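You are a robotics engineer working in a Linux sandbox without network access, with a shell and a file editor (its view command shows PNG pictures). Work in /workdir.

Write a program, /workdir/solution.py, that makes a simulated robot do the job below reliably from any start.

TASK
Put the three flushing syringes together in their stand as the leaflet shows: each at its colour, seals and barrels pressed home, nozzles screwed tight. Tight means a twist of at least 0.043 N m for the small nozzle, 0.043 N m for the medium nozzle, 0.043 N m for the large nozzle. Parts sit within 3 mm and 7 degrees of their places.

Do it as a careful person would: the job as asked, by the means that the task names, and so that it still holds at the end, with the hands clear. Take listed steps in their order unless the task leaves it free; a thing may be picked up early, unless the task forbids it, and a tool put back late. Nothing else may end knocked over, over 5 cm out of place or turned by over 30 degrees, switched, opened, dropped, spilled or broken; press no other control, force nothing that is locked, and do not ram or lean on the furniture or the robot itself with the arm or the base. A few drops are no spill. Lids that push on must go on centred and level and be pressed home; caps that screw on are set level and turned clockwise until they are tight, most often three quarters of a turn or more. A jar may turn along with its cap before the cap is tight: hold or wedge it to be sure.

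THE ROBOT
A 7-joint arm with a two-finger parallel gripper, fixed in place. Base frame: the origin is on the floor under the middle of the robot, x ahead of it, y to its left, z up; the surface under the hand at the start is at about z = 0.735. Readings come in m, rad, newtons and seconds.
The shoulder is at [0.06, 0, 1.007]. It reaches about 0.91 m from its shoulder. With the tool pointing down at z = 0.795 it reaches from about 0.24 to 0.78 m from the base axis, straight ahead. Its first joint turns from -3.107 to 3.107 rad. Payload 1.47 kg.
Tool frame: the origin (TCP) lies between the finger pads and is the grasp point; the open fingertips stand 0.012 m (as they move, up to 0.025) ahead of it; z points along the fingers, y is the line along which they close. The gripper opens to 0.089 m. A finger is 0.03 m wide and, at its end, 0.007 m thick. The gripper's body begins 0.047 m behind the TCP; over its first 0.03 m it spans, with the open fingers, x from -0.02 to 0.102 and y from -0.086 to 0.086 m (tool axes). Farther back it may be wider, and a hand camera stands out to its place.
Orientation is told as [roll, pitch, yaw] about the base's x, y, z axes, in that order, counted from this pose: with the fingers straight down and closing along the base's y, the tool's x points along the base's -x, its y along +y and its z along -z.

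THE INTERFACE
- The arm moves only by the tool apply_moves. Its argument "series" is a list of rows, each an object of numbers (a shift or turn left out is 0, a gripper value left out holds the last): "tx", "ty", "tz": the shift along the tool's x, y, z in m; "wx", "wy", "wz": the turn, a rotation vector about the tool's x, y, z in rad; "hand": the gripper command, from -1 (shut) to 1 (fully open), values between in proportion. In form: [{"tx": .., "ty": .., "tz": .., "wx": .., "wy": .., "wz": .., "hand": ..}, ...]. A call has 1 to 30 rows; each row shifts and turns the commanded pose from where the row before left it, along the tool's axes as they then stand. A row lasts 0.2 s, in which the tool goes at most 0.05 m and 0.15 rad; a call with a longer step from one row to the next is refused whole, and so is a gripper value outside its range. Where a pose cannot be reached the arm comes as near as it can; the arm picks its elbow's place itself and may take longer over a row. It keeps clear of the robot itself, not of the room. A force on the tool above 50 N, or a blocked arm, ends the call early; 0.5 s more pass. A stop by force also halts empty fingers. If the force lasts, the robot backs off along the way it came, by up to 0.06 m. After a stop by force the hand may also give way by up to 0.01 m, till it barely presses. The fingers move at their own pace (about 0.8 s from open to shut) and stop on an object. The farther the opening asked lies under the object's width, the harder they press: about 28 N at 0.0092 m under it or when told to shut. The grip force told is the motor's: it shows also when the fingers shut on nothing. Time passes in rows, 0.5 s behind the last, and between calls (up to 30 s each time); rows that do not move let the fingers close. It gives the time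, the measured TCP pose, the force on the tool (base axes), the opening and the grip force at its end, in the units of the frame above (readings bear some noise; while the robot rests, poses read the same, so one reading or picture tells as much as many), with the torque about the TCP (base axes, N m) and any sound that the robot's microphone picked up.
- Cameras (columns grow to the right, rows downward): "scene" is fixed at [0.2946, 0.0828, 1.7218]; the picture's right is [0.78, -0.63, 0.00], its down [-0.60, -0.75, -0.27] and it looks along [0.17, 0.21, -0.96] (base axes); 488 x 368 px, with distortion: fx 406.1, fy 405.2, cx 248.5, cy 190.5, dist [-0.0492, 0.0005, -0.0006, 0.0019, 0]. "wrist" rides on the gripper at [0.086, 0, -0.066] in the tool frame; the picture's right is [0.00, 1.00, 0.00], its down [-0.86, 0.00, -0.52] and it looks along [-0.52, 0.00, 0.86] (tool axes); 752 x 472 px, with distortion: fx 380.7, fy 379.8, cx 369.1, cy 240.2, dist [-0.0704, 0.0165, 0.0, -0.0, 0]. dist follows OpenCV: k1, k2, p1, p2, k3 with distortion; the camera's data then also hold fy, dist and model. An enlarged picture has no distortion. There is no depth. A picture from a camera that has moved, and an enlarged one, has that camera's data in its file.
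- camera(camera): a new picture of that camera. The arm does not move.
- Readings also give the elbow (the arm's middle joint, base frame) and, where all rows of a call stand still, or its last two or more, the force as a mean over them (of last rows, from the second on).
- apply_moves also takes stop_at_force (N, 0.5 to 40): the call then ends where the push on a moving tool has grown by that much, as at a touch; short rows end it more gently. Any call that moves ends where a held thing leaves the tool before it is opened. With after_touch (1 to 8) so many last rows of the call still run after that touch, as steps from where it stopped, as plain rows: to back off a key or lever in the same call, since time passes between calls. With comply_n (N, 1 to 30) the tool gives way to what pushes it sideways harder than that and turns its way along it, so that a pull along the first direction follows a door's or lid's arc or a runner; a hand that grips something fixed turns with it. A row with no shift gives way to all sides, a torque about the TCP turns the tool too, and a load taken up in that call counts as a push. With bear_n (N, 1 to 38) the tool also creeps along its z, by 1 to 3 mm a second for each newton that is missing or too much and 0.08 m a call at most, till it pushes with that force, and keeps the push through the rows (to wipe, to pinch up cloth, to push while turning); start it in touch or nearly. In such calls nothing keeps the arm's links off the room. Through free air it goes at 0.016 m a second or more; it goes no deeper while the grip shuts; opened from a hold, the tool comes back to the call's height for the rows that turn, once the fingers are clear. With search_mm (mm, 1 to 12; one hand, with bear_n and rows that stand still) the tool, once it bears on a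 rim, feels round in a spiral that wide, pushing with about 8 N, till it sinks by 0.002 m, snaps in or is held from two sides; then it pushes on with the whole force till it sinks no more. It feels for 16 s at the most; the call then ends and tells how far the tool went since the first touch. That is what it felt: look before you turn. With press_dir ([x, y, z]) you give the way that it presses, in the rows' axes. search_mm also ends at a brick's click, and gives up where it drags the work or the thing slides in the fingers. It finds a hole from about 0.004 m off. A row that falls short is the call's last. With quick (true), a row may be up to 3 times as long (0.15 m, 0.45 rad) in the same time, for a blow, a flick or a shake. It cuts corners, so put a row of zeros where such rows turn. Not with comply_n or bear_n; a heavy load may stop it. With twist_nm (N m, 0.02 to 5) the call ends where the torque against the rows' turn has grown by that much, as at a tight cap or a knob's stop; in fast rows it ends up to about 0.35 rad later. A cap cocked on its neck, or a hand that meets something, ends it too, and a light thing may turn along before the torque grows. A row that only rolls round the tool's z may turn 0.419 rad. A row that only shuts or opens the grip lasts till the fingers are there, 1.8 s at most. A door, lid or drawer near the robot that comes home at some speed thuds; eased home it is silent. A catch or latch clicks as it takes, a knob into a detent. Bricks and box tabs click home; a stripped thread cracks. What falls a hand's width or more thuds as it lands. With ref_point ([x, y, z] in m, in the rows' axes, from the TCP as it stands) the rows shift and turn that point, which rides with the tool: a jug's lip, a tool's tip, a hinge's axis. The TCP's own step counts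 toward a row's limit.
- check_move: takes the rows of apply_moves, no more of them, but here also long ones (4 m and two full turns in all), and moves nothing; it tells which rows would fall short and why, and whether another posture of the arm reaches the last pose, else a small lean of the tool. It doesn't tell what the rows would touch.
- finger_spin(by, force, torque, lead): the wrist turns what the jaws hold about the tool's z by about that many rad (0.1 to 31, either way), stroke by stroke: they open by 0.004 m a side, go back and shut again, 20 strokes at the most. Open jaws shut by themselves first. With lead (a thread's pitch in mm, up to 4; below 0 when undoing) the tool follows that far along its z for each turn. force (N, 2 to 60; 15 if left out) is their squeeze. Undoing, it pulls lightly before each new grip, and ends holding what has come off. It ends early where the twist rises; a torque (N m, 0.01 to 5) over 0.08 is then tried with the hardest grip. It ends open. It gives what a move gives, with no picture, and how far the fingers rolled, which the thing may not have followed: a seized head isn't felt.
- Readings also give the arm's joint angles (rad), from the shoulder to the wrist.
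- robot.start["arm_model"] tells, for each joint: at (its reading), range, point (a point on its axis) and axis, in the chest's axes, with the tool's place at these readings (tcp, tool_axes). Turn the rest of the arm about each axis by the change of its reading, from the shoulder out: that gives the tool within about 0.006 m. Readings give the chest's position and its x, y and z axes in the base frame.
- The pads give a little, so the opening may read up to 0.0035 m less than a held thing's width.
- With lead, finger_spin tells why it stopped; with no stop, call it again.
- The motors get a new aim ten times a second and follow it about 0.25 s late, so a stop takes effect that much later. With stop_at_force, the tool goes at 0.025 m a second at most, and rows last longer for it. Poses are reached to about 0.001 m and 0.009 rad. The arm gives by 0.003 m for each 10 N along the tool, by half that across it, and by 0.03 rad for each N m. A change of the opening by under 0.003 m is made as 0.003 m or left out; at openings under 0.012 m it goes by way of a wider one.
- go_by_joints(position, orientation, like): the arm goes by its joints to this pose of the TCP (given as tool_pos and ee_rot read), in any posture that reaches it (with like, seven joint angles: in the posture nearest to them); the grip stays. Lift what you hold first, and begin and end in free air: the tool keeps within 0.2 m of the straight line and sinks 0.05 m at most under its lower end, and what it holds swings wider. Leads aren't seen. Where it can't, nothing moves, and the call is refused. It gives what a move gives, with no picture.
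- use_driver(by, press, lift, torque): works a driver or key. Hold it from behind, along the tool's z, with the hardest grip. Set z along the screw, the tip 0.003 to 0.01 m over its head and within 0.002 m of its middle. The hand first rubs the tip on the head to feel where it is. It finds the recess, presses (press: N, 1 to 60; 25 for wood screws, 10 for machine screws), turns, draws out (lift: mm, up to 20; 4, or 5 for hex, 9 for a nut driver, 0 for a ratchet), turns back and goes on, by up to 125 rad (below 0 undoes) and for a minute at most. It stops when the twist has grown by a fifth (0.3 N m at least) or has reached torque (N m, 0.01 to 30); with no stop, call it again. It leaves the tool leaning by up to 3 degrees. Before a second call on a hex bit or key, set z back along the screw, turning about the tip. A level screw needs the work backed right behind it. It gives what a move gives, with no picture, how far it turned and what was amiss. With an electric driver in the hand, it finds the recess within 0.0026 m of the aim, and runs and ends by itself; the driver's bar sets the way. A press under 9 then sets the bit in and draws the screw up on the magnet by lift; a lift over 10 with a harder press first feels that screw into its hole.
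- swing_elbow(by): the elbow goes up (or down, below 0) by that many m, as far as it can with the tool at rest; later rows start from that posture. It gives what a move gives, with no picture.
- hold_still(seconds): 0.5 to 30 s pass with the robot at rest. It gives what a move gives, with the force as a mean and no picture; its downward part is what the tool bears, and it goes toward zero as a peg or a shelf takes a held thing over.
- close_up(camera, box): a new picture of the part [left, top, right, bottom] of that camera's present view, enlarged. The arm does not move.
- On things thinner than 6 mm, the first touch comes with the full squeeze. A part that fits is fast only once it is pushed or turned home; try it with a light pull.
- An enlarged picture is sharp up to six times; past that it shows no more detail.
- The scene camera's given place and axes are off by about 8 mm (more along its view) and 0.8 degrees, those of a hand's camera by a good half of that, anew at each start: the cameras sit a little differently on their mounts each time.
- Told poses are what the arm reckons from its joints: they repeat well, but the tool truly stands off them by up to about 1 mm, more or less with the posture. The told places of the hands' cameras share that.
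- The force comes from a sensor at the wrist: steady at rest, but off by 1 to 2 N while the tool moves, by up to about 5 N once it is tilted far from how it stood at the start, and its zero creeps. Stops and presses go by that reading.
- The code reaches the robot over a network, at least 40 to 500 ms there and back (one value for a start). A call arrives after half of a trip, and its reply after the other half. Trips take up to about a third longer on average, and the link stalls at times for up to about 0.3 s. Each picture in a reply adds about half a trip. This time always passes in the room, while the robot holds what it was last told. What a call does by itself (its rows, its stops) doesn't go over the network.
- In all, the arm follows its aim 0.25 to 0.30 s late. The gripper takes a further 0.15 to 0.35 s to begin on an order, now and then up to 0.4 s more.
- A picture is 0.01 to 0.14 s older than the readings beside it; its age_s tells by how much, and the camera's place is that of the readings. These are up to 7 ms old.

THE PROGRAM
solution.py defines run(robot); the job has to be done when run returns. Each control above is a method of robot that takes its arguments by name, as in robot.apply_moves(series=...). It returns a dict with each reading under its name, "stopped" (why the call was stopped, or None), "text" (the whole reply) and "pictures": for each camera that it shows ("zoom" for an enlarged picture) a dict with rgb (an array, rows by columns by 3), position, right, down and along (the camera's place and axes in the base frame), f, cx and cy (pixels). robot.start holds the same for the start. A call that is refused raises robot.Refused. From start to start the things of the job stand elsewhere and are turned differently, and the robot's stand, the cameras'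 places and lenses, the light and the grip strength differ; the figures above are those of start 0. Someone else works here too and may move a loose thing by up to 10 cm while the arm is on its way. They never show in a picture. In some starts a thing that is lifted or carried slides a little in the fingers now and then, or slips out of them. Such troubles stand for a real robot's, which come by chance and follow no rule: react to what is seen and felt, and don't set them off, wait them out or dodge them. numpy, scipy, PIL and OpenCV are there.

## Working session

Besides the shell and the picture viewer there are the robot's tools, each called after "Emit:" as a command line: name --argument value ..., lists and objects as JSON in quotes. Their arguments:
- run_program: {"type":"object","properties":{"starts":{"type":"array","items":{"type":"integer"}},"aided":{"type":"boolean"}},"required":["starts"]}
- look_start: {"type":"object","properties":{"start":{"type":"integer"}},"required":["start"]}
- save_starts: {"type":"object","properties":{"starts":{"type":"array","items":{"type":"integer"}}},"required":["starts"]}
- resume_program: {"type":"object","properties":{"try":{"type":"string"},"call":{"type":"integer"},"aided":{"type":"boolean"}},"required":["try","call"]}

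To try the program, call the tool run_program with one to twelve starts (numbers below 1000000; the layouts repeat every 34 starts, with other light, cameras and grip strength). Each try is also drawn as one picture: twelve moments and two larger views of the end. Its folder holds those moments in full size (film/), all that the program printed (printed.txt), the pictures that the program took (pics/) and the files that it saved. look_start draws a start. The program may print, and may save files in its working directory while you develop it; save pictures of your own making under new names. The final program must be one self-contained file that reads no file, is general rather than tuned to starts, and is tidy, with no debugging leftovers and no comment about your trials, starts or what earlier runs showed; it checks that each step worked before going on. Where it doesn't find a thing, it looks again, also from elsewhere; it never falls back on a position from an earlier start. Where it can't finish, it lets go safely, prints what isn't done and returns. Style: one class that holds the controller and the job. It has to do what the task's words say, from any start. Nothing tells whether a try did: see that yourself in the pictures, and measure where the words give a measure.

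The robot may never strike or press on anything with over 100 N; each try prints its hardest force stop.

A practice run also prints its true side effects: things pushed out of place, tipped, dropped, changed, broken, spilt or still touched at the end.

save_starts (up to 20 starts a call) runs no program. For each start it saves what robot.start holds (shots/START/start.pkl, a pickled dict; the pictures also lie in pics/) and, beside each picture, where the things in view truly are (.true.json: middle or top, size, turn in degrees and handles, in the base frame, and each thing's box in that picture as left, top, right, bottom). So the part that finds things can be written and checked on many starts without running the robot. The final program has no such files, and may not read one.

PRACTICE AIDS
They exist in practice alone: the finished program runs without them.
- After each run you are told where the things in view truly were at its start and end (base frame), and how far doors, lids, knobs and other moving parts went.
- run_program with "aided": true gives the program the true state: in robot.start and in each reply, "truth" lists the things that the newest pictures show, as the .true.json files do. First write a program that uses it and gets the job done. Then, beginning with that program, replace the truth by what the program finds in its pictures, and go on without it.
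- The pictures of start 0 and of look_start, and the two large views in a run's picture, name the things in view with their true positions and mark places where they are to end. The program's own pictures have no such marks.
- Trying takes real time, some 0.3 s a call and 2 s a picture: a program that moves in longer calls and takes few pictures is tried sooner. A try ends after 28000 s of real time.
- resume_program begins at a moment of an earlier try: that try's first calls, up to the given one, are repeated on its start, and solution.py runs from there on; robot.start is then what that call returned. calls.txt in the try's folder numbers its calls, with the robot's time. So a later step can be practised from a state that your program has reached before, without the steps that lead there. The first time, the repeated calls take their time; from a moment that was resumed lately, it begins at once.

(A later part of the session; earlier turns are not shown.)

```bash
cd /workdir; grep -B8 -A8 'SETBACK the hand did not' runs/034_start108/trace.txt | sed 's/array//g' | cut -c1-230; grep -h FINAL runs/034*/trace.txt | sed 's/array//g' | cut -c1-70
```

```text
== #48 t96 seat large plunger [ 1.02  0.94  0.19  0.92 -0.16  1.3  -2.58]
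  in hand  gap 0.0244 truth-belief (([ 0.98, -0.86, -0.26]), 0, '')
  target (([514.66, 477.75, 743.  ]), ([0., 0., 0.])) (([515., 476., 835.]), 0, -67.0, '')
      #62 t116 {'stop_at_force': 3.5} 9 [515.3 476.9 859.5] [-0.002, 0.009, 0.304] F [0.5, 0.0, 0.8] Tz 0.01 gap 0.0244  stopped in row 9: the force on the tool changed by as much as was asked; th
  seated 0.09937466831877462 (([515., 478., 806.]), 0, -67.0, '')
== #66 t121 locate large seal [ 0.72  0.73  0.14  1.13 -0.1   1.29 -2.59]
  located (([304.06, 464.22, 745.6 ]), 0) dz 0.3 (([303., 463., 745.]), 0, -49.0, '')
      #77 t140 {'stop_at_force': 4} 4 [304.3 461.4 774.8] [0.0, 0.0, 1.874] F [0.3, -0.2, 1.4] Tz 0.03 gap 0.048  stopped in row 4: the force on the tool changed by as much as was asked; th
SETBACK the hand did not get to the large seal 79 clock: 141.1 tool_pos: [0.304, 0.4612, 0.777] ee_rot: [-0.002, 0.0, 1.873] ft_force: [0.6, -0.1, 0.1] ft_torque: [0.01, 0.09, 0.0] finger_ga None None
== #79 t141 free hand [ 1.45  0.48 -0.38  2.03  0.28  0.68  2.16]
== #86 t161 survey [ 0.85 -0.34 -0.14  2.14 -0.04  1.34 -2.6 ]
   large seal [(1.0, (([304.06, 464.22, 745.6 ]), 0)), (0.95, (([276.04, 476.1 , 745.25]), 0))] (([275., 475., 745.]), 0, -47.0, '')
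   large nozzle [(1.07, (([721.03, 221.93, 757.8 ]), 0)), (0.7, (([188.19, 829.42, 757.8 ]), 0))] (([721., 221., 758.]), 0, -33.0, '')
== #92 t178 locate large seal (fallen) [ 1.07  0.01  0.22  1.94 -0.01  1.2  -2.64]
  inspected (([304.06, 464.22, 745.6 ]), 0) -> (([275.89, 475.79, 745.41]), 0) (([275., 475., 745.]), 0, -47.0, '')
  located (([276.19, 475.79, 745.33]), 0) dz 0.1 (([275., 475., 745.]), 0, -47.0, '')
      #111 t219 {'stop_at_force': 4} 4 [277.6 471.3 767.6] [0.002, -0.103, 1.726] F [0.6, 0.2, 0.2] Tz 0.03 gap 0.0488  
  FINAL medium nozzle 1.0 [-1.   -1.21  0.  ] [(([443., 369., 799.]), 
  FINAL large nozzle 1.0 [-0.52 -0.21  0.  ] [(([502., 458., 805.]), 0
  FINAL medium nozzle 0.82 [-0.87 -0.45  0.  ] [(([552., 376., 799.]),
  FINAL large nozzle 0.82 [-1.3 -0.2  0. ] [(([514., 476., 805.]), 0, 
```

```bash
cd /workdir; wc -l dev/core.py; awk 'length>120' dev/core.py | wc -l; sed -n 1,330p dev/core.py
```

```text
1425 dev/core.py
0
"""Puts three flushing syringes together in their stand, guided by the hand camera and the wrist's force sensor."""
from collections import Counter, namedtuple
from itertools import product
from operator import itemgetter

import cv2
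import numpy as np
from scipy.ndimage import map_coordinates
from scipy.optimize import least_squares
from scipy.spatial import ConvexHull, cKDTree
from scipy.spatial.transform import Rotation

MM = 0.001
TURN = 2 * np.pi
FIRST, SECOND = itemgetter(0), itemgetter(1)
UP = np.array([0.0, 0.0, 1.0])
LEVEL = np.zeros(3)

# The robot.
SHOULDER = np.array([0.06, 0.0, 1.007])
ARM_LENGTH, WRIST_OFFSET, HAND_LENGTH = 0.642, 0.076, 0.2468
FINGERS_DOWN = np.diag([-1.0, 1.0, -1.0])
CAMERA_PLACE = np.array([0.0865, 0.0, -0.067])
CAMERA_AXES = Rotation.from_euler('xyz', [-0.5433, 0.0, np.pi / 2]).as_matrix()
FULL_OPENING = 0.089
# The tool's yaw, counted from the direction away from the shoulder, within which the last joint turns freely.
USUAL_YAW = -0.5
YAWS = np.linspace(USUAL_YAW, -5.7, 27)

# The bench and the stand.
BENCH = 0.735
TRAY = BENCH + 3.8 * MM
STAND_TOP = BENCH + 20 * MM
SOCKET_FLOOR = BENCH + 8 * MM
OVERVIEW = BENCH + 0.265
STAND_HALF = np.array([130, 40]) * MM
SOCKET_PITCH, SOCKET_Y = 85 * MM, 8 * MM
BAR_HALF, BAR_Y = np.array([19.9, 3.4]) * MM, -18 * MM

SIZES = ('small', 'medium', 'large')
KINDS = ('plunger', 'seal', 'barrel', 'nozzle')
COLOURS = {'small': 'green', 'medium': 'blue', 'large': 'orange'}
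HUES = {'green': 140.0, 'blue': 219.0, 'orange': 22.0}

THREAD_PITCH, THREAD, STROKE = 2 * MM, 4 * np.pi, 4.8
TIGHT = 0.065
UPRIGHT = np.cos(np.radians(12))
SCOOP = np.radians(55)
TILTS = (0, -0.35, 0.35, -0.7)
BLOCKED = 20
STRAY = 0.13

# profile and body list (height, radius) pairs: what shows in colour, and all of it. width and grip: the part's
# width between the pads and the TCP's height over its base. mouth, seat, home: its base's height over the socket's
# floor where it meets what takes it, where it comes to rest on that, and where it is fast.
Part = namedtuple('Part', 'name kind size colour profile body height middle width grip mouth seat home')
Pose = namedtuple('Pose', 'base axis')
Plan = namedtuple('Plan', 'cost place yaw lean tilt width')
View = namedtuple('View', 'rgb place axes focal centre dist tool tool_axes gap cache')


def make_parts():
    parts = {}
    for size, bore, length, peg, neck in zip(SIZES, (19.6, 24, 29), (100.3, 111.3, 124.6), (3, 4, 5), (3.5, 4.3, 5.2)):
        r, rod, top, cup = bore / 2, 0.31 * bore, length - 3, neck + 4.6
        shapes = {
            'plunger': ([(0, r + 2.2), (0.8, r + 3), (13.2, r + 3), (14, r + 2.2), (14, rod), (length - 9, rod),
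                         (length - 9, r - 2), (length - 6, r - 2), (length - 6, peg), (length - 1, peg),
                         (length, peg - 1)], [], (bore - 4, length - 8, 12, 0, 0)),
            'seal': ([(0, r - 0.35), (11.1, r - 0.35), (12.9, r - 2.05)], [],
                     (bore - 0.6, 27.5, length, length - 4.7, length - 6)),
            'barrel': ([(0, r + 7), (3, r + 7)],
                       [(3, r + 2.2), (top - 11, r + 2.2), (top - 9, r + 0.2), (top - 9, neck), (top - 1, neck),
                        (top, neck - 1)], (bore + 4.4, top - 14, length + 7, 24.5, 23.3)),
            'nozzle': ([(0, cup - 0.2), (1, cup + 0.1), (12, cup + 0.1), (14, cup - 0.7), (14, 3.5), (38, 1.5)], [],
                       (2 * cup, 28.5, top + 23.3, top + 19.3, top + 14.7))}
        for kind, (profile, rest, measures) in shapes.items():
            profile, body = np.array(profile) * MM, np.array(profile + rest) * MM
            heights, radii = profile.T
            middle = np.average((heights[1:] + heights[:-1]) / 2, weights=np.diff(heights) * radii[1:] ** 1.5)
            parts[kind, size] = Part(f'{size} {kind}', kind, size, 'black' if kind == 'seal' else COLOURS[size],
                                     profile, body, body[-1, 0], middle, *(np.array(measures) * MM))
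    return parts


PARTS = make_parts()


def unit(v):
    return v / np.linalg.norm(v, axis=-1, keepdims=True)


def heading(angle):
    return np.array([np.cos(angle), np.sin(angle), 0.0])


def at_height(point, z):
    return np.array([point[0], point[1], z])


def apart(a, b):
    """The level distance between two points."""
    return float(np.hypot(a[0] - b[0], a[1] - b[1]))


def turn(rotation_vector):
    return Rotation.from_rotvec(rotation_vector).as_matrix()


def swing(a, b):
    """The shortest turn from one direction to another, as a rotation vector."""
    normal = np.cross(a, b)
    return normal * np.arctan2(np.linalg.norm(normal), a @ b) / (np.linalg.norm(normal) + 1e-12)


def wrap(angle):
    return (angle + np.pi) % (2 * np.pi) - np.pi


def shifts(*vectors):
    return [(*vector, 0, 0, 0) for vector in vectors]


def turns(*vectors):
    return [(0, 0, 0, *vector) for vector in vectors]


SIDEWAYS = shifts((3 * MM, 0, 0), (0, 3 * MM, 0))


class Setback(Exception):
    """A step did not work."""


class SyringeJob:
    def __init__(self, robot):
        self.robot = robot
        self.reading = robot.start
        self.mount = np.zeros(6)
        self.bias = np.zeros(3)
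        self.stand = None
        self.sightings = {part.name: [] for part in PARTS.values()}
        self.placed = {size: [] for size in SIZES}
        self.bumps = []
        self.work_area = self.plain = None
        self.held = self.hold = self.hold_gap = None
        self.snapped, self.turned, self.upset = False, 0.0, False
        self.troubles = (Setback, robot.Refused)
        self.yaw = 0.0
        self.resync()

    # ------------------------------------------------------------------ moving

    @staticmethod
    def azimuth(point):
        return np.arctan2(point[1] - SHOULDER[1], point[0] - SHOULDER[0])

    @staticmethod
    def orientation(yaw, lean):
        return turn(lean) @ turn(UP * yaw) @ FINGERS_DOWN

    @staticmethod
    def tilted(yaw, tilt):
        """The lean that lowers the camera's side of the hand by an angle."""
        return -tilt * heading(yaw + np.pi / 2)

    @staticmethod
    def hand_value(opening):
        return float(np.clip(2 * opening / FULL_OPENING - 1, -1, 1))

    @staticmethod
    def fingertip(opening):
        """How far the fingertips stand ahead of the TCP."""
        return 0.0255 - 0.0135 * ((opening - 0.015) / 0.074) ** 2

    @property
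    def tool(self):
        return np.array(self.reading['tool_pos']) + self.bias

    @property
    def gap(self):
        return self.reading['finger_gap']

    @property
    def load(self):
        return self.reading.get('mean force', self.reading['ft_force'])[2]

    def resync(self):
        """Takes the measured pose as the commanded one, as the robot does after a stop."""
        self.aim = self.tool
        attitude = Rotation.from_euler('xyz', self.reading['ee_rot'])
        _, _, z, w = attitude.as_quat()
        self.yaw += wrap(2 * np.arctan2(z, w) - self.yaw)
        self.lean = (attitude * Rotation.from_rotvec(-UP * self.yaw)).as_rotvec()

    def send(self, rows, **options):
        """Runs rows and tells whether they ran to their end."""
        self.reading = self.robot.apply_moves(series=rows, **options)
        self.snapped |= any(word in str(self.reading.get('heard')) for word in ('snap', 'click'))
        if self.reading['stopped']:
            self.yaw += sum(row.get('wz', 0) for row in rows) / 2  # from halfway, the measured yaw unwraps rightly
            self.resync()
        if self.held and self.gap < 0.55 * self.hold_gap:
            name, self.held = self.held.name, None
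            raise Setback(f'the {name} slipped out of the fingers')
        return not self.reading['stopped']

    def rows_to(self, place, yaw, lean, step, swivel):
        """Rows that lead on a straight line from the commanded pose to the given one."""
        angle = abs(yaw - self.yaw) + np.linalg.norm(lean - self.lean)
        count = max(1, int(np.ceil(max(np.linalg.norm(place - self.aim) / step, angle / swivel))))
        rows, axes = [], self.orientation(self.yaw, self.lean)
        for share in np.arange(1, count + 1) / count:
            following = self.orientation(self.yaw + share * (yaw - self.yaw), self.lean + share * (lean - self.lean))
            values = [*(axes.T @ (place - self.aim) / count), *Rotation.from_matrix(axes.T @ following).as_rotvec()]
            rows.append(dict(zip(('tx', 'ty', 'tz', 'wx', 'wy', 'wz'), np.round(values, 8).tolist())))
            axes = following
        return rows

    def move(self, place, yaw=None, lean=None, opening=None, step=0.04, swivel=0.14, **options):
        """Moves the tool straight to a pose and tells whether it got there without a stop."""
        place = np.array(place, float)
        yaw = self.yaw if yaw is None else yaw
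        lean = self.lean if lean is None else np.array(lean, float)
        rows = self.rows_to(place, yaw, lean, step, swivel)
        if opening is not None:
            rows[0]['hand'] = self.hand_value(opening)
        start = self.aim, self.yaw, self.lean
        for first in range(0, len(rows), 30):
            share = min(first + 30, len(rows)) / len(rows)
            self.aim, self.yaw, self.lean = (a + share * (b - a) for a, b in zip(start, (place, yaw, lean)))
            if not self.send(rows[first:first + 30], **options):
                return False
        return True

    def set_opening(self, opening):
        self.send([{'hand': self.hand_value(opening)}])

    def in_reach(self, place, yaw, lean):
        along = self.orientation(yaw, lean)[:, 2]
        wrist = place - HAND_LENGTH * along - SHOULDER
        return np.hypot(wrist @ along, np.linalg.norm(np.cross(wrist, along)) - WRIST_OFFSET) < ARM_LENGTH

    def reaching(self, place, yaw, lean):
        """A lean, with the fingers turned outward by as much more as the reach asks for."""
        for extra in np.arange(0, 0.9, 0.01):
            leaning = lean + self.tilted(self.azimuth(place), extra)
            if self.in_reach(place, yaw, leaning):
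                return leaning
        raise Setback('a place is out of reach')

    def go(self, place, yaw=None, lean=None, opening=None):
        """Moves through free air."""
        yaw = self.yaw if yaw is None else yaw
        lean = self.reaching(place, yaw, self.lean if lean is None else lean)
        for tolerance in (5 * MM, 8 * MM):
            if not self.move(place, yaw, lean, opening):
                raise Setback(f'the arm was stopped: {self.reading["stopped"]}')
            if np.linalg.norm(self.tool - self.aim) < tolerance:
                return
            self.pause()
            self.resync()
        raise Setback('the arm fell short of a place')

    def unfold(self, azimuth):
        """Brings the arm, near the robot, into the upright posture from which all joints have room both ways."""
        place, yaw = at_height(SHOULDER + 0.38 * heading(azimuth), 1.05), azimuth + USUAL_YAW
        self.reading = self.robot.go_by_joints(position=place.tolist(), orientation=[0, 0, float(yaw)],
                                               like=[float(azimuth), -0.2, 0, 2.0, 0, 1.35, -np.pi - USUAL_YAW])
        self.yaw = yaw
        self.resync()

    def retreat(self):
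        """Takes the hand up and back toward the robot."""
        self.rise()
        self.move(at_height(SHOULDER + 0.38 * heading(self.azimuth(self.aim)), 1.05), lean=LEVEL)

    def pause(self):
        """Lets the arm come to rest."""
        self.send([{}, {}])

    def safe_height(self):
        """The height at which the fingers, and what they hold, pass over everything on the bench."""
        top = max(self.obstacles()[:, 2].max(), TRAY + PARTS['plunger', 'large'].height)
        return top + 0.02 + (max(np.linalg.norm(self.hold.base), 0.03) if self.held else 0.03)

    def rise(self):
        height = self.safe_height()
        if self.aim[2] < height - MM:
            self.go(at_height(self.aim, height))

    def travel(self, place, yaw, lean=LEVEL, opening=None):
        """Goes up, over and down to a pose."""
        self.rise()
        height = max(self.safe_height(), place[2])
        self.go(at_height(place, height), yaw, lean, opening)
        if height > place[2] + MM:
            self.go(place, yaw, lean)

    def steer(self, point, offset, tolerance):
        """Brings a point that rides with the tool over a given point, by the hand camera's exact pose."""
        for _ in range(4):
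            self.pause()
            view = self.look()
            miss = at_height(point - view.tool - view.tool_axes @ offset, 0)
            if np.linalg.norm(miss) < tolerance:
                break
            self.move(self.aim + miss)
        return view

    def feel_down(self, distance, step=2 * MM, force=3.5):
        """Goes down until something is touched, by the distance at most; tells whether there was a touch."""
        return not self.move(self.aim - UP * distance, step=step, stop_at_force=force)

    def wiggle(self):
        """Circles with a light push from a touch, so that a part which is stuck on a chamfer slips in."""
        rest, rows = self.aim, []
        for i, radius in enumerate([*np.linspace(0.6, 2.4, 20), 0]):
            place = rest + (radius * heading(i * np.pi / 4) - UP * min(0.8 * (i + 1), 2.2)) * MM
            rows += self.rows_to(place, self.yaw, self.lean, step=0.04, swivel=0.14)
            self.aim = place
        self.send(rows)

    def push(self, force, zero, travel=3 * MM):
        """Pushes straight down from a touch up to a force or a snap, steering against the arm's sideways give."""
        start, snapped = self.tool, self.snapped
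        for _ in range(24):
            missing = force - (self.load - zero)
            if missing < 1.5 or start[2] - self.tool[2] > travel or self.snapped > snapped:
                break
```

```bash
cd /workdir; sed -n 330,720p dev/core.py
```

```text
                break
            if not self.move(self.aim - UP * np.clip(missing / 2, 1, 4) * MM - 0.8 * at_height(self.tool - start, 0)):
                break

    # ------------------------------------------------------------------ room for the hand

    @staticmethod
    def surface(part, pose):
        """Points spread over a part."""
        across = unit(np.cross(pose.axis, [0.3, 0.5, 0.2]))
        ring = np.array([turn(pose.axis * angle) @ across for angle in np.arange(8) * np.pi / 4])
        heights = np.r_[np.arange(0, part.height, 8 * MM), part.height]
        radii = np.interp(heights, *part.body.T)
        return np.vstack([pose.base + z * pose.axis + r * ring for z, r in zip(heights, radii)])

    def home_pose(self, part):
        return Pose(self.socket(part.size) + UP * part.home, UP)

    def obstacles(self, *but):
        """Points on all that stands about, but for the given parts and the syringe that the held one is for."""
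        points = [np.array([[0, 0, BENCH]]), *self.bumps]
        for part in PARTS.values():
            if not any(part is other for other in but):
                points += [self.surface(part, pose) for _, pose in self.sightings[part.name]]
        if self.stand is not None:
            grid = np.stack(np.meshgrid(np.linspace(-1, 1, 27), np.linspace(-1, 1, 9)), axis=-1).reshape(-1, 2)
            points.append(self.on_stand(self.stand, grid * STAND_HALF))
            for size, parts in self.placed.items():
                if not any(other is self.held and other.size == size for other in but):
                    points += [self.surface(part, self.home_pose(part)) for part in parts]
        return np.vstack(points)

    def crowding(self, points, place, axes, opening):
        """A cost that grows as the hand comes near the points on its way down to a pose."""
        points = np.vstack([points[np.linalg.norm(points - place, axis=1) < 0.3], [place - UP]])
        tip, half = self.fingertip(opening), opening / 2
        boxes = (((-0.015, -half - 0.009, -0.047), (0.015, half + 0.009, tip)),
                 ((-0.016, -half - 0.022, -0.047), (0.016, half + 0.022, tip - 0.017)),
                 ((-0.022, -0.086, -0.077), (0.104, 0.086, -0.047)), ((-0.05, -0.086, -0.3), (0.12, 0.086, -0.077)))
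        local = (np.vstack([points - UP * rise for rise in (0, 0.015, 0.04)]) - place) @ axes
        room = np.min([np.linalg.norm(local - np.clip(local, low, high), axis=1) for low, high in boxes], axis=0)
        return 3 * max(0, 1 - room.min() / (8 * MM)) + BLOCKED * (room.min() < MM) + 0.1 * (room < MM).sum()

    def tool_pose(self, hold, pose, yaw):
        """The tool's place and lean that give a pose to a part which lies in the hand as 'hold'."""
        lean = swing(self.orientation(yaw, LEVEL) @ hold.axis, pose.axis)
        return pose.base - self.orientation(yaw, lean) @ hold.base, lean

    def choose_yaw(self, part, hold, pose, lift, obstacles):
        """The cost and yaw of the best way to have a part at a pose, and at 'lift' over it, in the hand."""
        azimuth, best = self.azimuth(pose.base), (np.inf, None)
        for offset in YAWS:
            yaw = azimuth + offset
            place, lean = self.tool_pose(hold, pose, yaw)
            if self.in_reach(place + UP * lift, yaw, lean):
                cost = self.crowding(obstacles, place, self.orientation(yaw, lean), part.width + 0.02)
                best = min(best, (cost + 1 - np.cos(offset) - 0.05 * offset, yaw))
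        return best

    def plan_grasp(self, part, pose):
        """How a standing part is to lie in the hand, and the yaw for taking it."""
        obstacles, at_mouth, plans = self.obstacles(part), Pose(self.socket(part.size) + UP * part.mouth, UP), []
        for pitch in np.radians([0, 3, 6, 9, 12, 15, 18, 22, 26, 30]):
            axis = np.array([-np.sin(pitch), 0, -np.cos(pitch)])
            height = part.grip - 0.017 + (0.015 * np.sin(pitch) if part.height < 0.05 else 0)
            hold = Pose(0.017 * UP - height * axis, axis)
            cost, yaw = self.choose_yaw(part, hold, pose, 0.015, obstacles)
            cost += self.choose_yaw(part, hold, at_mouth, 0.02, obstacles[:0])[0]
            plans.append((cost + 6 * pitch, pitch, hold, yaw))
        cost, _, hold, yaw = min(plans)
        if not np.isfinite(cost):
            raise Setback(f'the {part.name} is out of reach')
        return hold, yaw

    # ------------------------------------------------------------------ pictures

    def make_view(self, picture, on_hand=True):
        u, _, v = np.linalg.svd(np.array([picture['right'], picture['down'], picture['along']]).T)
        axes, place = u @ v, np.array(picture['position'])
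        tool_axes = axes @ CAMERA_AXES.T
        view = View(picture['rgb'], place, axes, np.array([picture['f'], picture.get('fy', picture['f'])]),
                    np.array([picture['cx'], picture['cy']]) - 0.5, np.array(picture.get('dist', np.zeros(5))),
                    place - tool_axes @ CAMERA_PLACE, tool_axes, self.gap if on_hand else None, {})
        return self.remount(view, self.mount) if on_hand else view

    @staticmethod
    def remount(view, mount):
        """The view as taken by a hand camera that is shifted and turned on its mount by the given amounts."""
        axes = view.tool_axes @ CAMERA_AXES
        return view._replace(place=view.tool + view.tool_axes @ CAMERA_PLACE + axes @ mount[:3],
                             axes=axes @ turn(mount[3:]))

    def look(self):
        return self.make_view(self.robot.camera(camera='wrist')['pictures']['wrist'])

    def foresee(self, view):
        """A view of the hand camera, moved to where the tool now stands."""
        return self.remount(view._replace(tool=self.tool, tool_axes=self.orientation(self.yaw, self.lean)), self.mount)

    def look_closely(self, view, points, margin):
        """An enlarged picture of the given points, which the given view shows from where the tool now stands."""
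        pixels = self.project(view, np.array(points))
        pad = margin * self.scale(view, np.mean(points, axis=0))
        size = np.array(view.rgb.shape[1::-1])
        low = np.clip(pixels.min(axis=0) - pad, 0, size - 40)
        high = np.clip(pixels.max(axis=0) + pad, low + 40, size)
        box = [int(value) for value in (*low, *high)]
        return self.make_view(self.robot.close_up(camera='wrist', box=box)['pictures']['zoom'])

    def look_at(self, view, part, pose):
        """An enlarged picture of what shows of a part in colour."""
        ends = [pose.base, pose.base + part.profile[-1, 0] * pose.axis]
        return self.look_closely(view, ends, part.profile[:, 1].max() + 0.012)

    @staticmethod
    def project(view, points):
        local = (points - view.place) @ view.axes
        depth = np.maximum(local[..., 2], 0.01)
        x, y = np.clip(local[..., 0] / depth, -3, 3), np.clip(local[..., 1] / depth, -3, 3)
        r2 = x * x + y * y
        k1, k2, p1, p2 = view.dist[:4]
        gain = 1 + k1 * r2 + k2 * r2 * r2
        return view.centre + view.focal * np.stack([x * gain + 2 * p1 * x * y + p2 * (r2 + 2 * x * x),
                                                    y * gain + 2 * p2 * x * y + p1 * (r2 + 2 * y * y)], axis=-1)

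    @staticmethod
    def on_level(view, pixels, z):
        """The points at height z that show at the given pixels."""
        flat = (np.reshape(pixels, (-1, 1, 2)) - view.centre) / view.focal
        flat = cv2.undistortPoints(flat, np.eye(3), view.dist)[:, 0]
        rays = np.c_[flat, np.ones(len(flat))] @ view.axes.T
        return view.place + rays * ((z - view.place[2]) / np.minimum(rays[:, 2:], -0.05))

    @staticmethod
    def scale(view, point):
        """Pixels per metre at a point."""
        return view.focal[0] / max((point - view.place) @ view.axes[:, 2], 0.01)

    @staticmethod
    def tone(view, colour):
        """A picture that is high where things have the colour; its steps mark their edges."""
        if ('tone', colour) not in view.cache:
            rgb = cv2.GaussianBlur(view.rgb.astype(np.float32), (0, 0), 0.8)
            light = rgb.mean(axis=2)
            if colour in HUES:
                tint = np.cos(np.radians(HUES[colour] - np.array([0, 120, 240]))).astype(np.float32)
                tone = 8 * (rgb @ tint) / np.sqrt(light + 10)
            elif colour in ('white', 'clear'):
                tone = rgb.min(axis=2)
            else:
                tone = -16 * np.sqrt(rgb.max(axis=2) + 5)
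            view.cache['tone', colour] = tone
        return view.cache['tone', colour]

    @staticmethod
    def colour_masks(view, colour):
        """The masks of what may have a colour, and of what surely has it."""
        if ('masks', colour) not in view.cache:
            rgb = cv2.GaussianBlur(view.rgb.astype(np.float32) / 255, (0, 0), 0.8)
            hue, saturation, value = cv2.split(cv2.cvtColor(rgb, cv2.COLOR_RGB2HSV))
            if colour in HUES:
                off = abs((hue - HUES[colour] + 180) % 360 - 180)
                masks = [(off < most) & (saturation > least) & (value > 0.1) for most, least in ((28, 0.28), (20, 0.4))]
            else:
                masks = [(value < most * np.percentile(value, 60)) & (saturation < 0.45) for most in (0.55, 0.42)]
            view.cache['masks', colour] = [mask.astype(np.uint8) for mask in masks]
        return view.cache['masks', colour]

    @staticmethod
    def edge_mask(view):
        light = np.log(cv2.GaussianBlur(view.rgb.astype(np.float32), (0, 0), 1.2).mean(axis=2) + 20)
        return cv2.dilate((np.hypot(*np.gradient(light)) > 0.02).astype(np.uint8), np.ones((3, 3), np.uint8))

    def hidden(self, view):
        """The mask of what a view does not show well: its border and the fingers."""
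        if 'hidden' not in view.cache:
            mask = np.ones(view.rgb.shape[:2], np.uint8)
            mask[4:-4, 4:-4] = 0
            if view.gap is not None:
                tip = self.fingertip(view.gap) + MM
                for side in (-1, 1):
                    for thickness, front in ((0.009, tip), (0.014, tip - 0.017), (0.022, tip - 0.039)):
                        corners = np.array([(x, side * (view.gap / 2 + y), z) for x in (-0.0165, 0.0165)
                                            for y in (-0.5 * MM, thickness) for z in (front, -0.045)])
                        self.fill_hull(mask, self.project(view, view.tool + corners @ view.tool_axes.T))
            view.cache['hidden'] = mask
        return view.cache['hidden']

    @staticmethod
    def fill_hull(mask, pixels):
        cv2.fillConvexPoly(mask, cv2.convexHull(np.round(pixels * 16).astype(np.int32)), 1, cv2.LINE_8, 4)

    @staticmethod
    def sample(mask, pixels):
        rows = np.clip(np.round(pixels[..., 1]).astype(int), 0, mask.shape[0] - 1)
        columns = np.clip(np.round(pixels[..., 0]).astype(int), 0, mask.shape[1] - 1)
        return mask[rows, columns] > 0

    def find_edges(self, view, colour, pixels, normals, reach):
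        """Along each normal, the place within reach where the colour ends, and how sharp that edge is."""
        steps = np.arange(-np.ceil(reach) - 1, np.ceil(reach) + 1.1, 0.5)
        line = pixels[:, None] + steps[:, None] * normals[:, None]
        values = map_coordinates(self.tone(view, colour), [line[..., 1], line[..., 0]], order=1, mode='nearest')
        drop = values[:, :-2] - values[:, 2:]
        if colour == 'clear':
            drop = 1.5 * abs(drop)
        best = drop[:, 1:-1].argmax(axis=1) + 1
        before, peak, after = (drop[np.arange(len(best)), best + k] for k in (-1, 0, 1))
        offset = steps[best + 1] + 0.25 * np.clip((before - after) / (before + after - 2 * peak - 1e-9), -1, 1)
        return pixels + offset[:, None] * normals, peak * ((peak >= before) & (peak >= after))

    def normals(self, view, points, tangents, outward):
        """Picture normals of a contour through the points, turned to the side that 'outward' points to."""
        pixels = self.project(view, points)
        along = unit(self.project(view, points + 1e-5 * tangents) - pixels + 1e-12)
        normals = along[:, ::-1] * [1, -1]
        side = np.sign(((self.project(view, points + 1e-5 * outward) - pixels) * normals).sum(axis=1))
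        return pixels, normals * side[:, None]

    def blobs(self, view, colour):
        """The pixels of each patch of a colour."""
        for mask in self.colour_masks(view, colour)[colour in HUES:]:
            count, labels, stats, _ = cv2.connectedComponentsWithStats(mask & (1 - self.hidden(view)))
            for label in range(1, count):
                left, top, width, height, area = stats[label]
                if area >= 25:
                    yield np.argwhere(labels[top:top + height, left:left + width] == label)[:, ::-1] + [left, top]

    # ------------------------------------------------------------------ turned shapes

    def silhouette(self, view, profile, pose):
        """The mask of a turned shape, and points of its outline (from its base) with their pixels and normals."""
        to_camera = view.place - pose.base
        height = to_camera @ pose.axis
        front = unit(to_camera - height * pose.axis + 1e-9)
        side, distance = np.cross(pose.axis, front), to_camera @ front

        def spokes(angles):
            return np.outer(np.cos(angles), front) + np.outer(np.sin(angles), side)

        ring = spokes(np.linspace(0, 2 * np.pi, 48, endpoint=False))
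        points = [z * pose.axis + r * ring for z, r in profile]
        tangents, outward = [np.cross(pose.axis, ring)] * len(profile), [ring] * len(profile)
        mask = np.zeros(view.rgb.shape[:2], np.uint8)
        for i, ((z0, r0), (z1, r1)) in enumerate(zip(profile, profile[1:])):
            if z1 > z0:
                self.fill_hull(mask, self.project(view, pose.base + np.vstack(points[i:i + 2])))
                cosine = (r0 + (r1 - r0) / (z1 - z0) * (height - z0)) / distance
                shares = np.arange(z0 + 0.75 * MM, z1 - 0.5 * MM, 1.5 * MM)[:, None] - z0
                for spoke in spokes(np.arccos(cosine) * np.array([-1, 1])) if abs(cosine) < 1 else ():
                    slope = pose.axis + (r1 - r0) / (z1 - z0) * spoke
                    points.append(z0 * pose.axis + r0 * spoke + shares * slope)
                    tangents.append(np.tile(slope, (len(shares), 1)))
                    outward.append(np.tile(spoke, (len(shares), 1)))
        points = np.vstack(points)
        pixels, normals = self.normals(view, pose.base + points, np.vstack(tangents), np.vstack(outward))
        on_rim = ~self.sample(mask, pixels + 1.6 * normals)
        return mask, points[on_rim], pixels[on_rim], normals[on_rim]

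    def fit_shape(self, views, profile, colour, pose, freedom, reaches, pivot=0.0, cover=0):
        """Moves a turned shape until its outline lies on the edges that the views show.

        freedom: rows of (shift, turn about the point at height 'pivot'), each as large as it is likely to be.
        Returns the pose and the share of the visible outline that lies on an edge.
        """
        freedom = np.array(freedom, float)
        start, amounts = pose, np.zeros(len(freedom))

        def posed(values):
            change = values @ freedom
            rotation = turn(change[3:])
            axis = rotation @ start.axis
            return Pose(start.base + change[:3] + pivot * (start.axis - axis), axis), rotation

        for reach in reaches:
            pose, rotation = posed(amounts)
            found, total = [], 0
            for view in views:
                hidden, scale = self.hidden(view) | cover, self.scale(view, pose.base + pivot * pose.axis)
                _, points, pixels, normals = self.silhouette(view, profile, pose)
                shown = ~self.sample(hidden, pixels) & ~self.sample(hidden, pixels + 2 * normals)
                edges, sharpness = self.find_edges(view, colour, pixels, normals, max(reach * scale, 1.5))
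                slack, used = 0.4 + 0.05 * MM * scale, shown & (sharpness > 3)
                found.append((view, points[used] @ rotation, edges[used], normals[used] / slack,
                              np.full(used.sum(), max(1, 0.2 * reach * scale / slack))))
                total += shown.sum()
            widths = np.concatenate([entry[4] for entry in found])
            if len(widths) < 12:
                return pose, 0.0

            def misses(values):
                moved, turned = posed(values)
                return np.concatenate([((self.project(view, moved.base + points @ turned.T) - edges) * normals).sum(1)
                                       for view, points, edges, normals, _ in found])

            def costs(values):
                miss = misses(values) / widths
                return np.r_[np.sign(miss) * np.sqrt(np.log1p(miss * miss)) * widths * 0.5, values]

            amounts = least_squares(costs, amounts, max_nfev=15).x
        return posed(amounts)[0], float((abs(misses(amounts)) < 2).sum() / total)

    # ------------------------------------------------------------------ the stand

    @staticmethod
    def on_stand(stand, flat):
        """Points of the stand's top, given along and across it, in the base frame."""
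        flat = np.asarray(flat)
        return (at_height(stand, STAND_TOP) + flat[..., :1] * heading(stand[2])
                + flat[..., 1:] * heading(stand[2] + np.pi / 2))

    def socket(self, size):
        return at_height(self.on_stand(self.stand, [(SIZES.index(size) - 1) * SOCKET_PITCH, SOCKET_Y]), SOCKET_FLOOR)

    @staticmethod
    def stand_contours():
        """Points on the edges of the stand's white top, each with the direction away from the white."""
        def rectangle(middle, half, spacing):
            for axis in (0, 1):
                span = half[1 - axis] - spacing / 2
                for sign in (-1, 1):
                    for along in np.linspace(-span, span, int(2 * span / spacing) + 1):
                        normal = sign * np.eye(2)[axis]
                        yield middle + normal * half + along * np.eye(2)[1 - axis], normal

        contour = list(rectangle(np.zeros(2), STAND_HALF, 10 * MM))
        for i, size in enumerate(SIZES):
            x, radius = (i - 1) * SOCKET_PITCH, PARTS['plunger', size].profile[1, 1] + 0.5 * MM
            contour += [(point, -normal) for point, normal in rectangle(np.array([x, BAR_Y]), BAR_HALF, 2.5 * MM)]
            for angle in np.linspace(0, 2 * np.pi, 32, endpoint=False):
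                contour.append(([x, SOCKET_Y] + radius * heading(angle)[:2], -heading(angle)[:2]))
        return np.array([point for point, _ in contour]), np.array([normal for _, normal in contour])

    def cover(self, view, stand=None):
        """The mask of what the held part, and with a stand's pose given the parts in the stand, hide in a view."""
        mask = np.zeros(view.rgb.shape[:2], np.uint8)
        if self.held:
            mask |= self.silhouette(view, self.held.body, self.held_pose(view))[0]
        for i, size in enumerate(SIZES if stand is not None else ()):
            floor = at_height(self.on_stand(stand, [(i - 1) * SOCKET_PITCH, SOCKET_Y]), SOCKET_FLOOR)
            for part in self.placed[size]:
                mask |= self.silhouette(view, part.body, Pose(floor + UP * part.home, UP))[0]
        return cv2.dilate(mask, np.ones((7, 7), np.uint8))

    def stand_edges(self, view, stand, reach):
        """The stand's contour points that show on an edge, those edges, their normals, and how many are in view."""
        flat, away = self.stand_contours()
        points = self.on_stand(stand, flat)
        outward = self.on_stand(stand, flat + away) - points
        pixels, normals = self.normals(view, points, np.cross(UP, outward), outward)
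        over_side = (abs(flat) > STAND_HALF - MM).any(axis=1) & (((view.place - points) * outward).sum(axis=1) > 0)
        shown = ~self.sample(self.hidden(view) | self.cover(view, stand), pixels) & ~over_side
        edges, sharpness = self.find_edges(view, 'white', pixels, normals,
                                           max(reach * self.scale(view, points.mean(axis=0)), 1.5))
        used = shown & (sharpness > 3)
        return flat[used], edges[used], normals[used], shown.sum()

    def fit_stand(self, view, stand, reaches=(3 * MM, 1.5 * MM, MM), free_camera=False):
        """Refines the stand's place and turn in one view; also gives the share of its contour that lies on edges."""
        values, eye = np.array([*stand, 0.0]), view
        for reach in reaches:
            flat, edges, normals, shown = self.stand_edges(eye, values[:3], reach)
            if len(flat) < 20:
                return values[:3], 0.0

            def misses(trial):
                seen = view._replace(place=view.place + UP * trial[3] * free_camera)
                return ((self.project(seen, self.on_stand(trial, flat)) - edges) * normals).sum(axis=1)

            values = least_squares(misses, values, loss='cauchy', f_scale=0.5 + 300 * reach, max_nfev=15,
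                                   x_scale=[MM, MM, 0.01, MM]).x
            eye = view._replace(place=view.place + UP * values[3] * free_camera)
        return values[:3], float((abs(misses(values)) < 1.0).sum() / max(shown, 120 if free_camera else 35))

    def find_stand(self, view, free_camera=False):
        """The stand's place and turn, found from any of its coloured bars, or None."""
        best, best_share = None, 0.5
        for i, size in enumerate(SIZES):
            for pixels in self.blobs(view, COLOURS[size]):
                points = self.on_level(view, pixels, STAND_TOP)[:, :2]
                spread, directions = np.linalg.eigh(np.cov(points.T))
                width, length = np.sqrt(12 * np.maximum(spread, 0))
                if not (32 * MM < length < 48 * MM and 4 * MM < width < 11 * MM):
                    continue
                for angle in np.arctan2(*directions[::-1, 1]) + np.array([0, np.pi]):
                    offset = self.on_stand([0, 0, angle], [(i - 1) * SOCKET_PITCH, BAR_Y])[:2]
                    stand, share = self.fit_stand(view, [*(points.mean(axis=0) - offset), angle],
                                                  (5 * MM, 4 * MM, 2 * MM, MM), free_camera)
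                    if share > best_share:
                        best, best_share = stand, share
        return best
```

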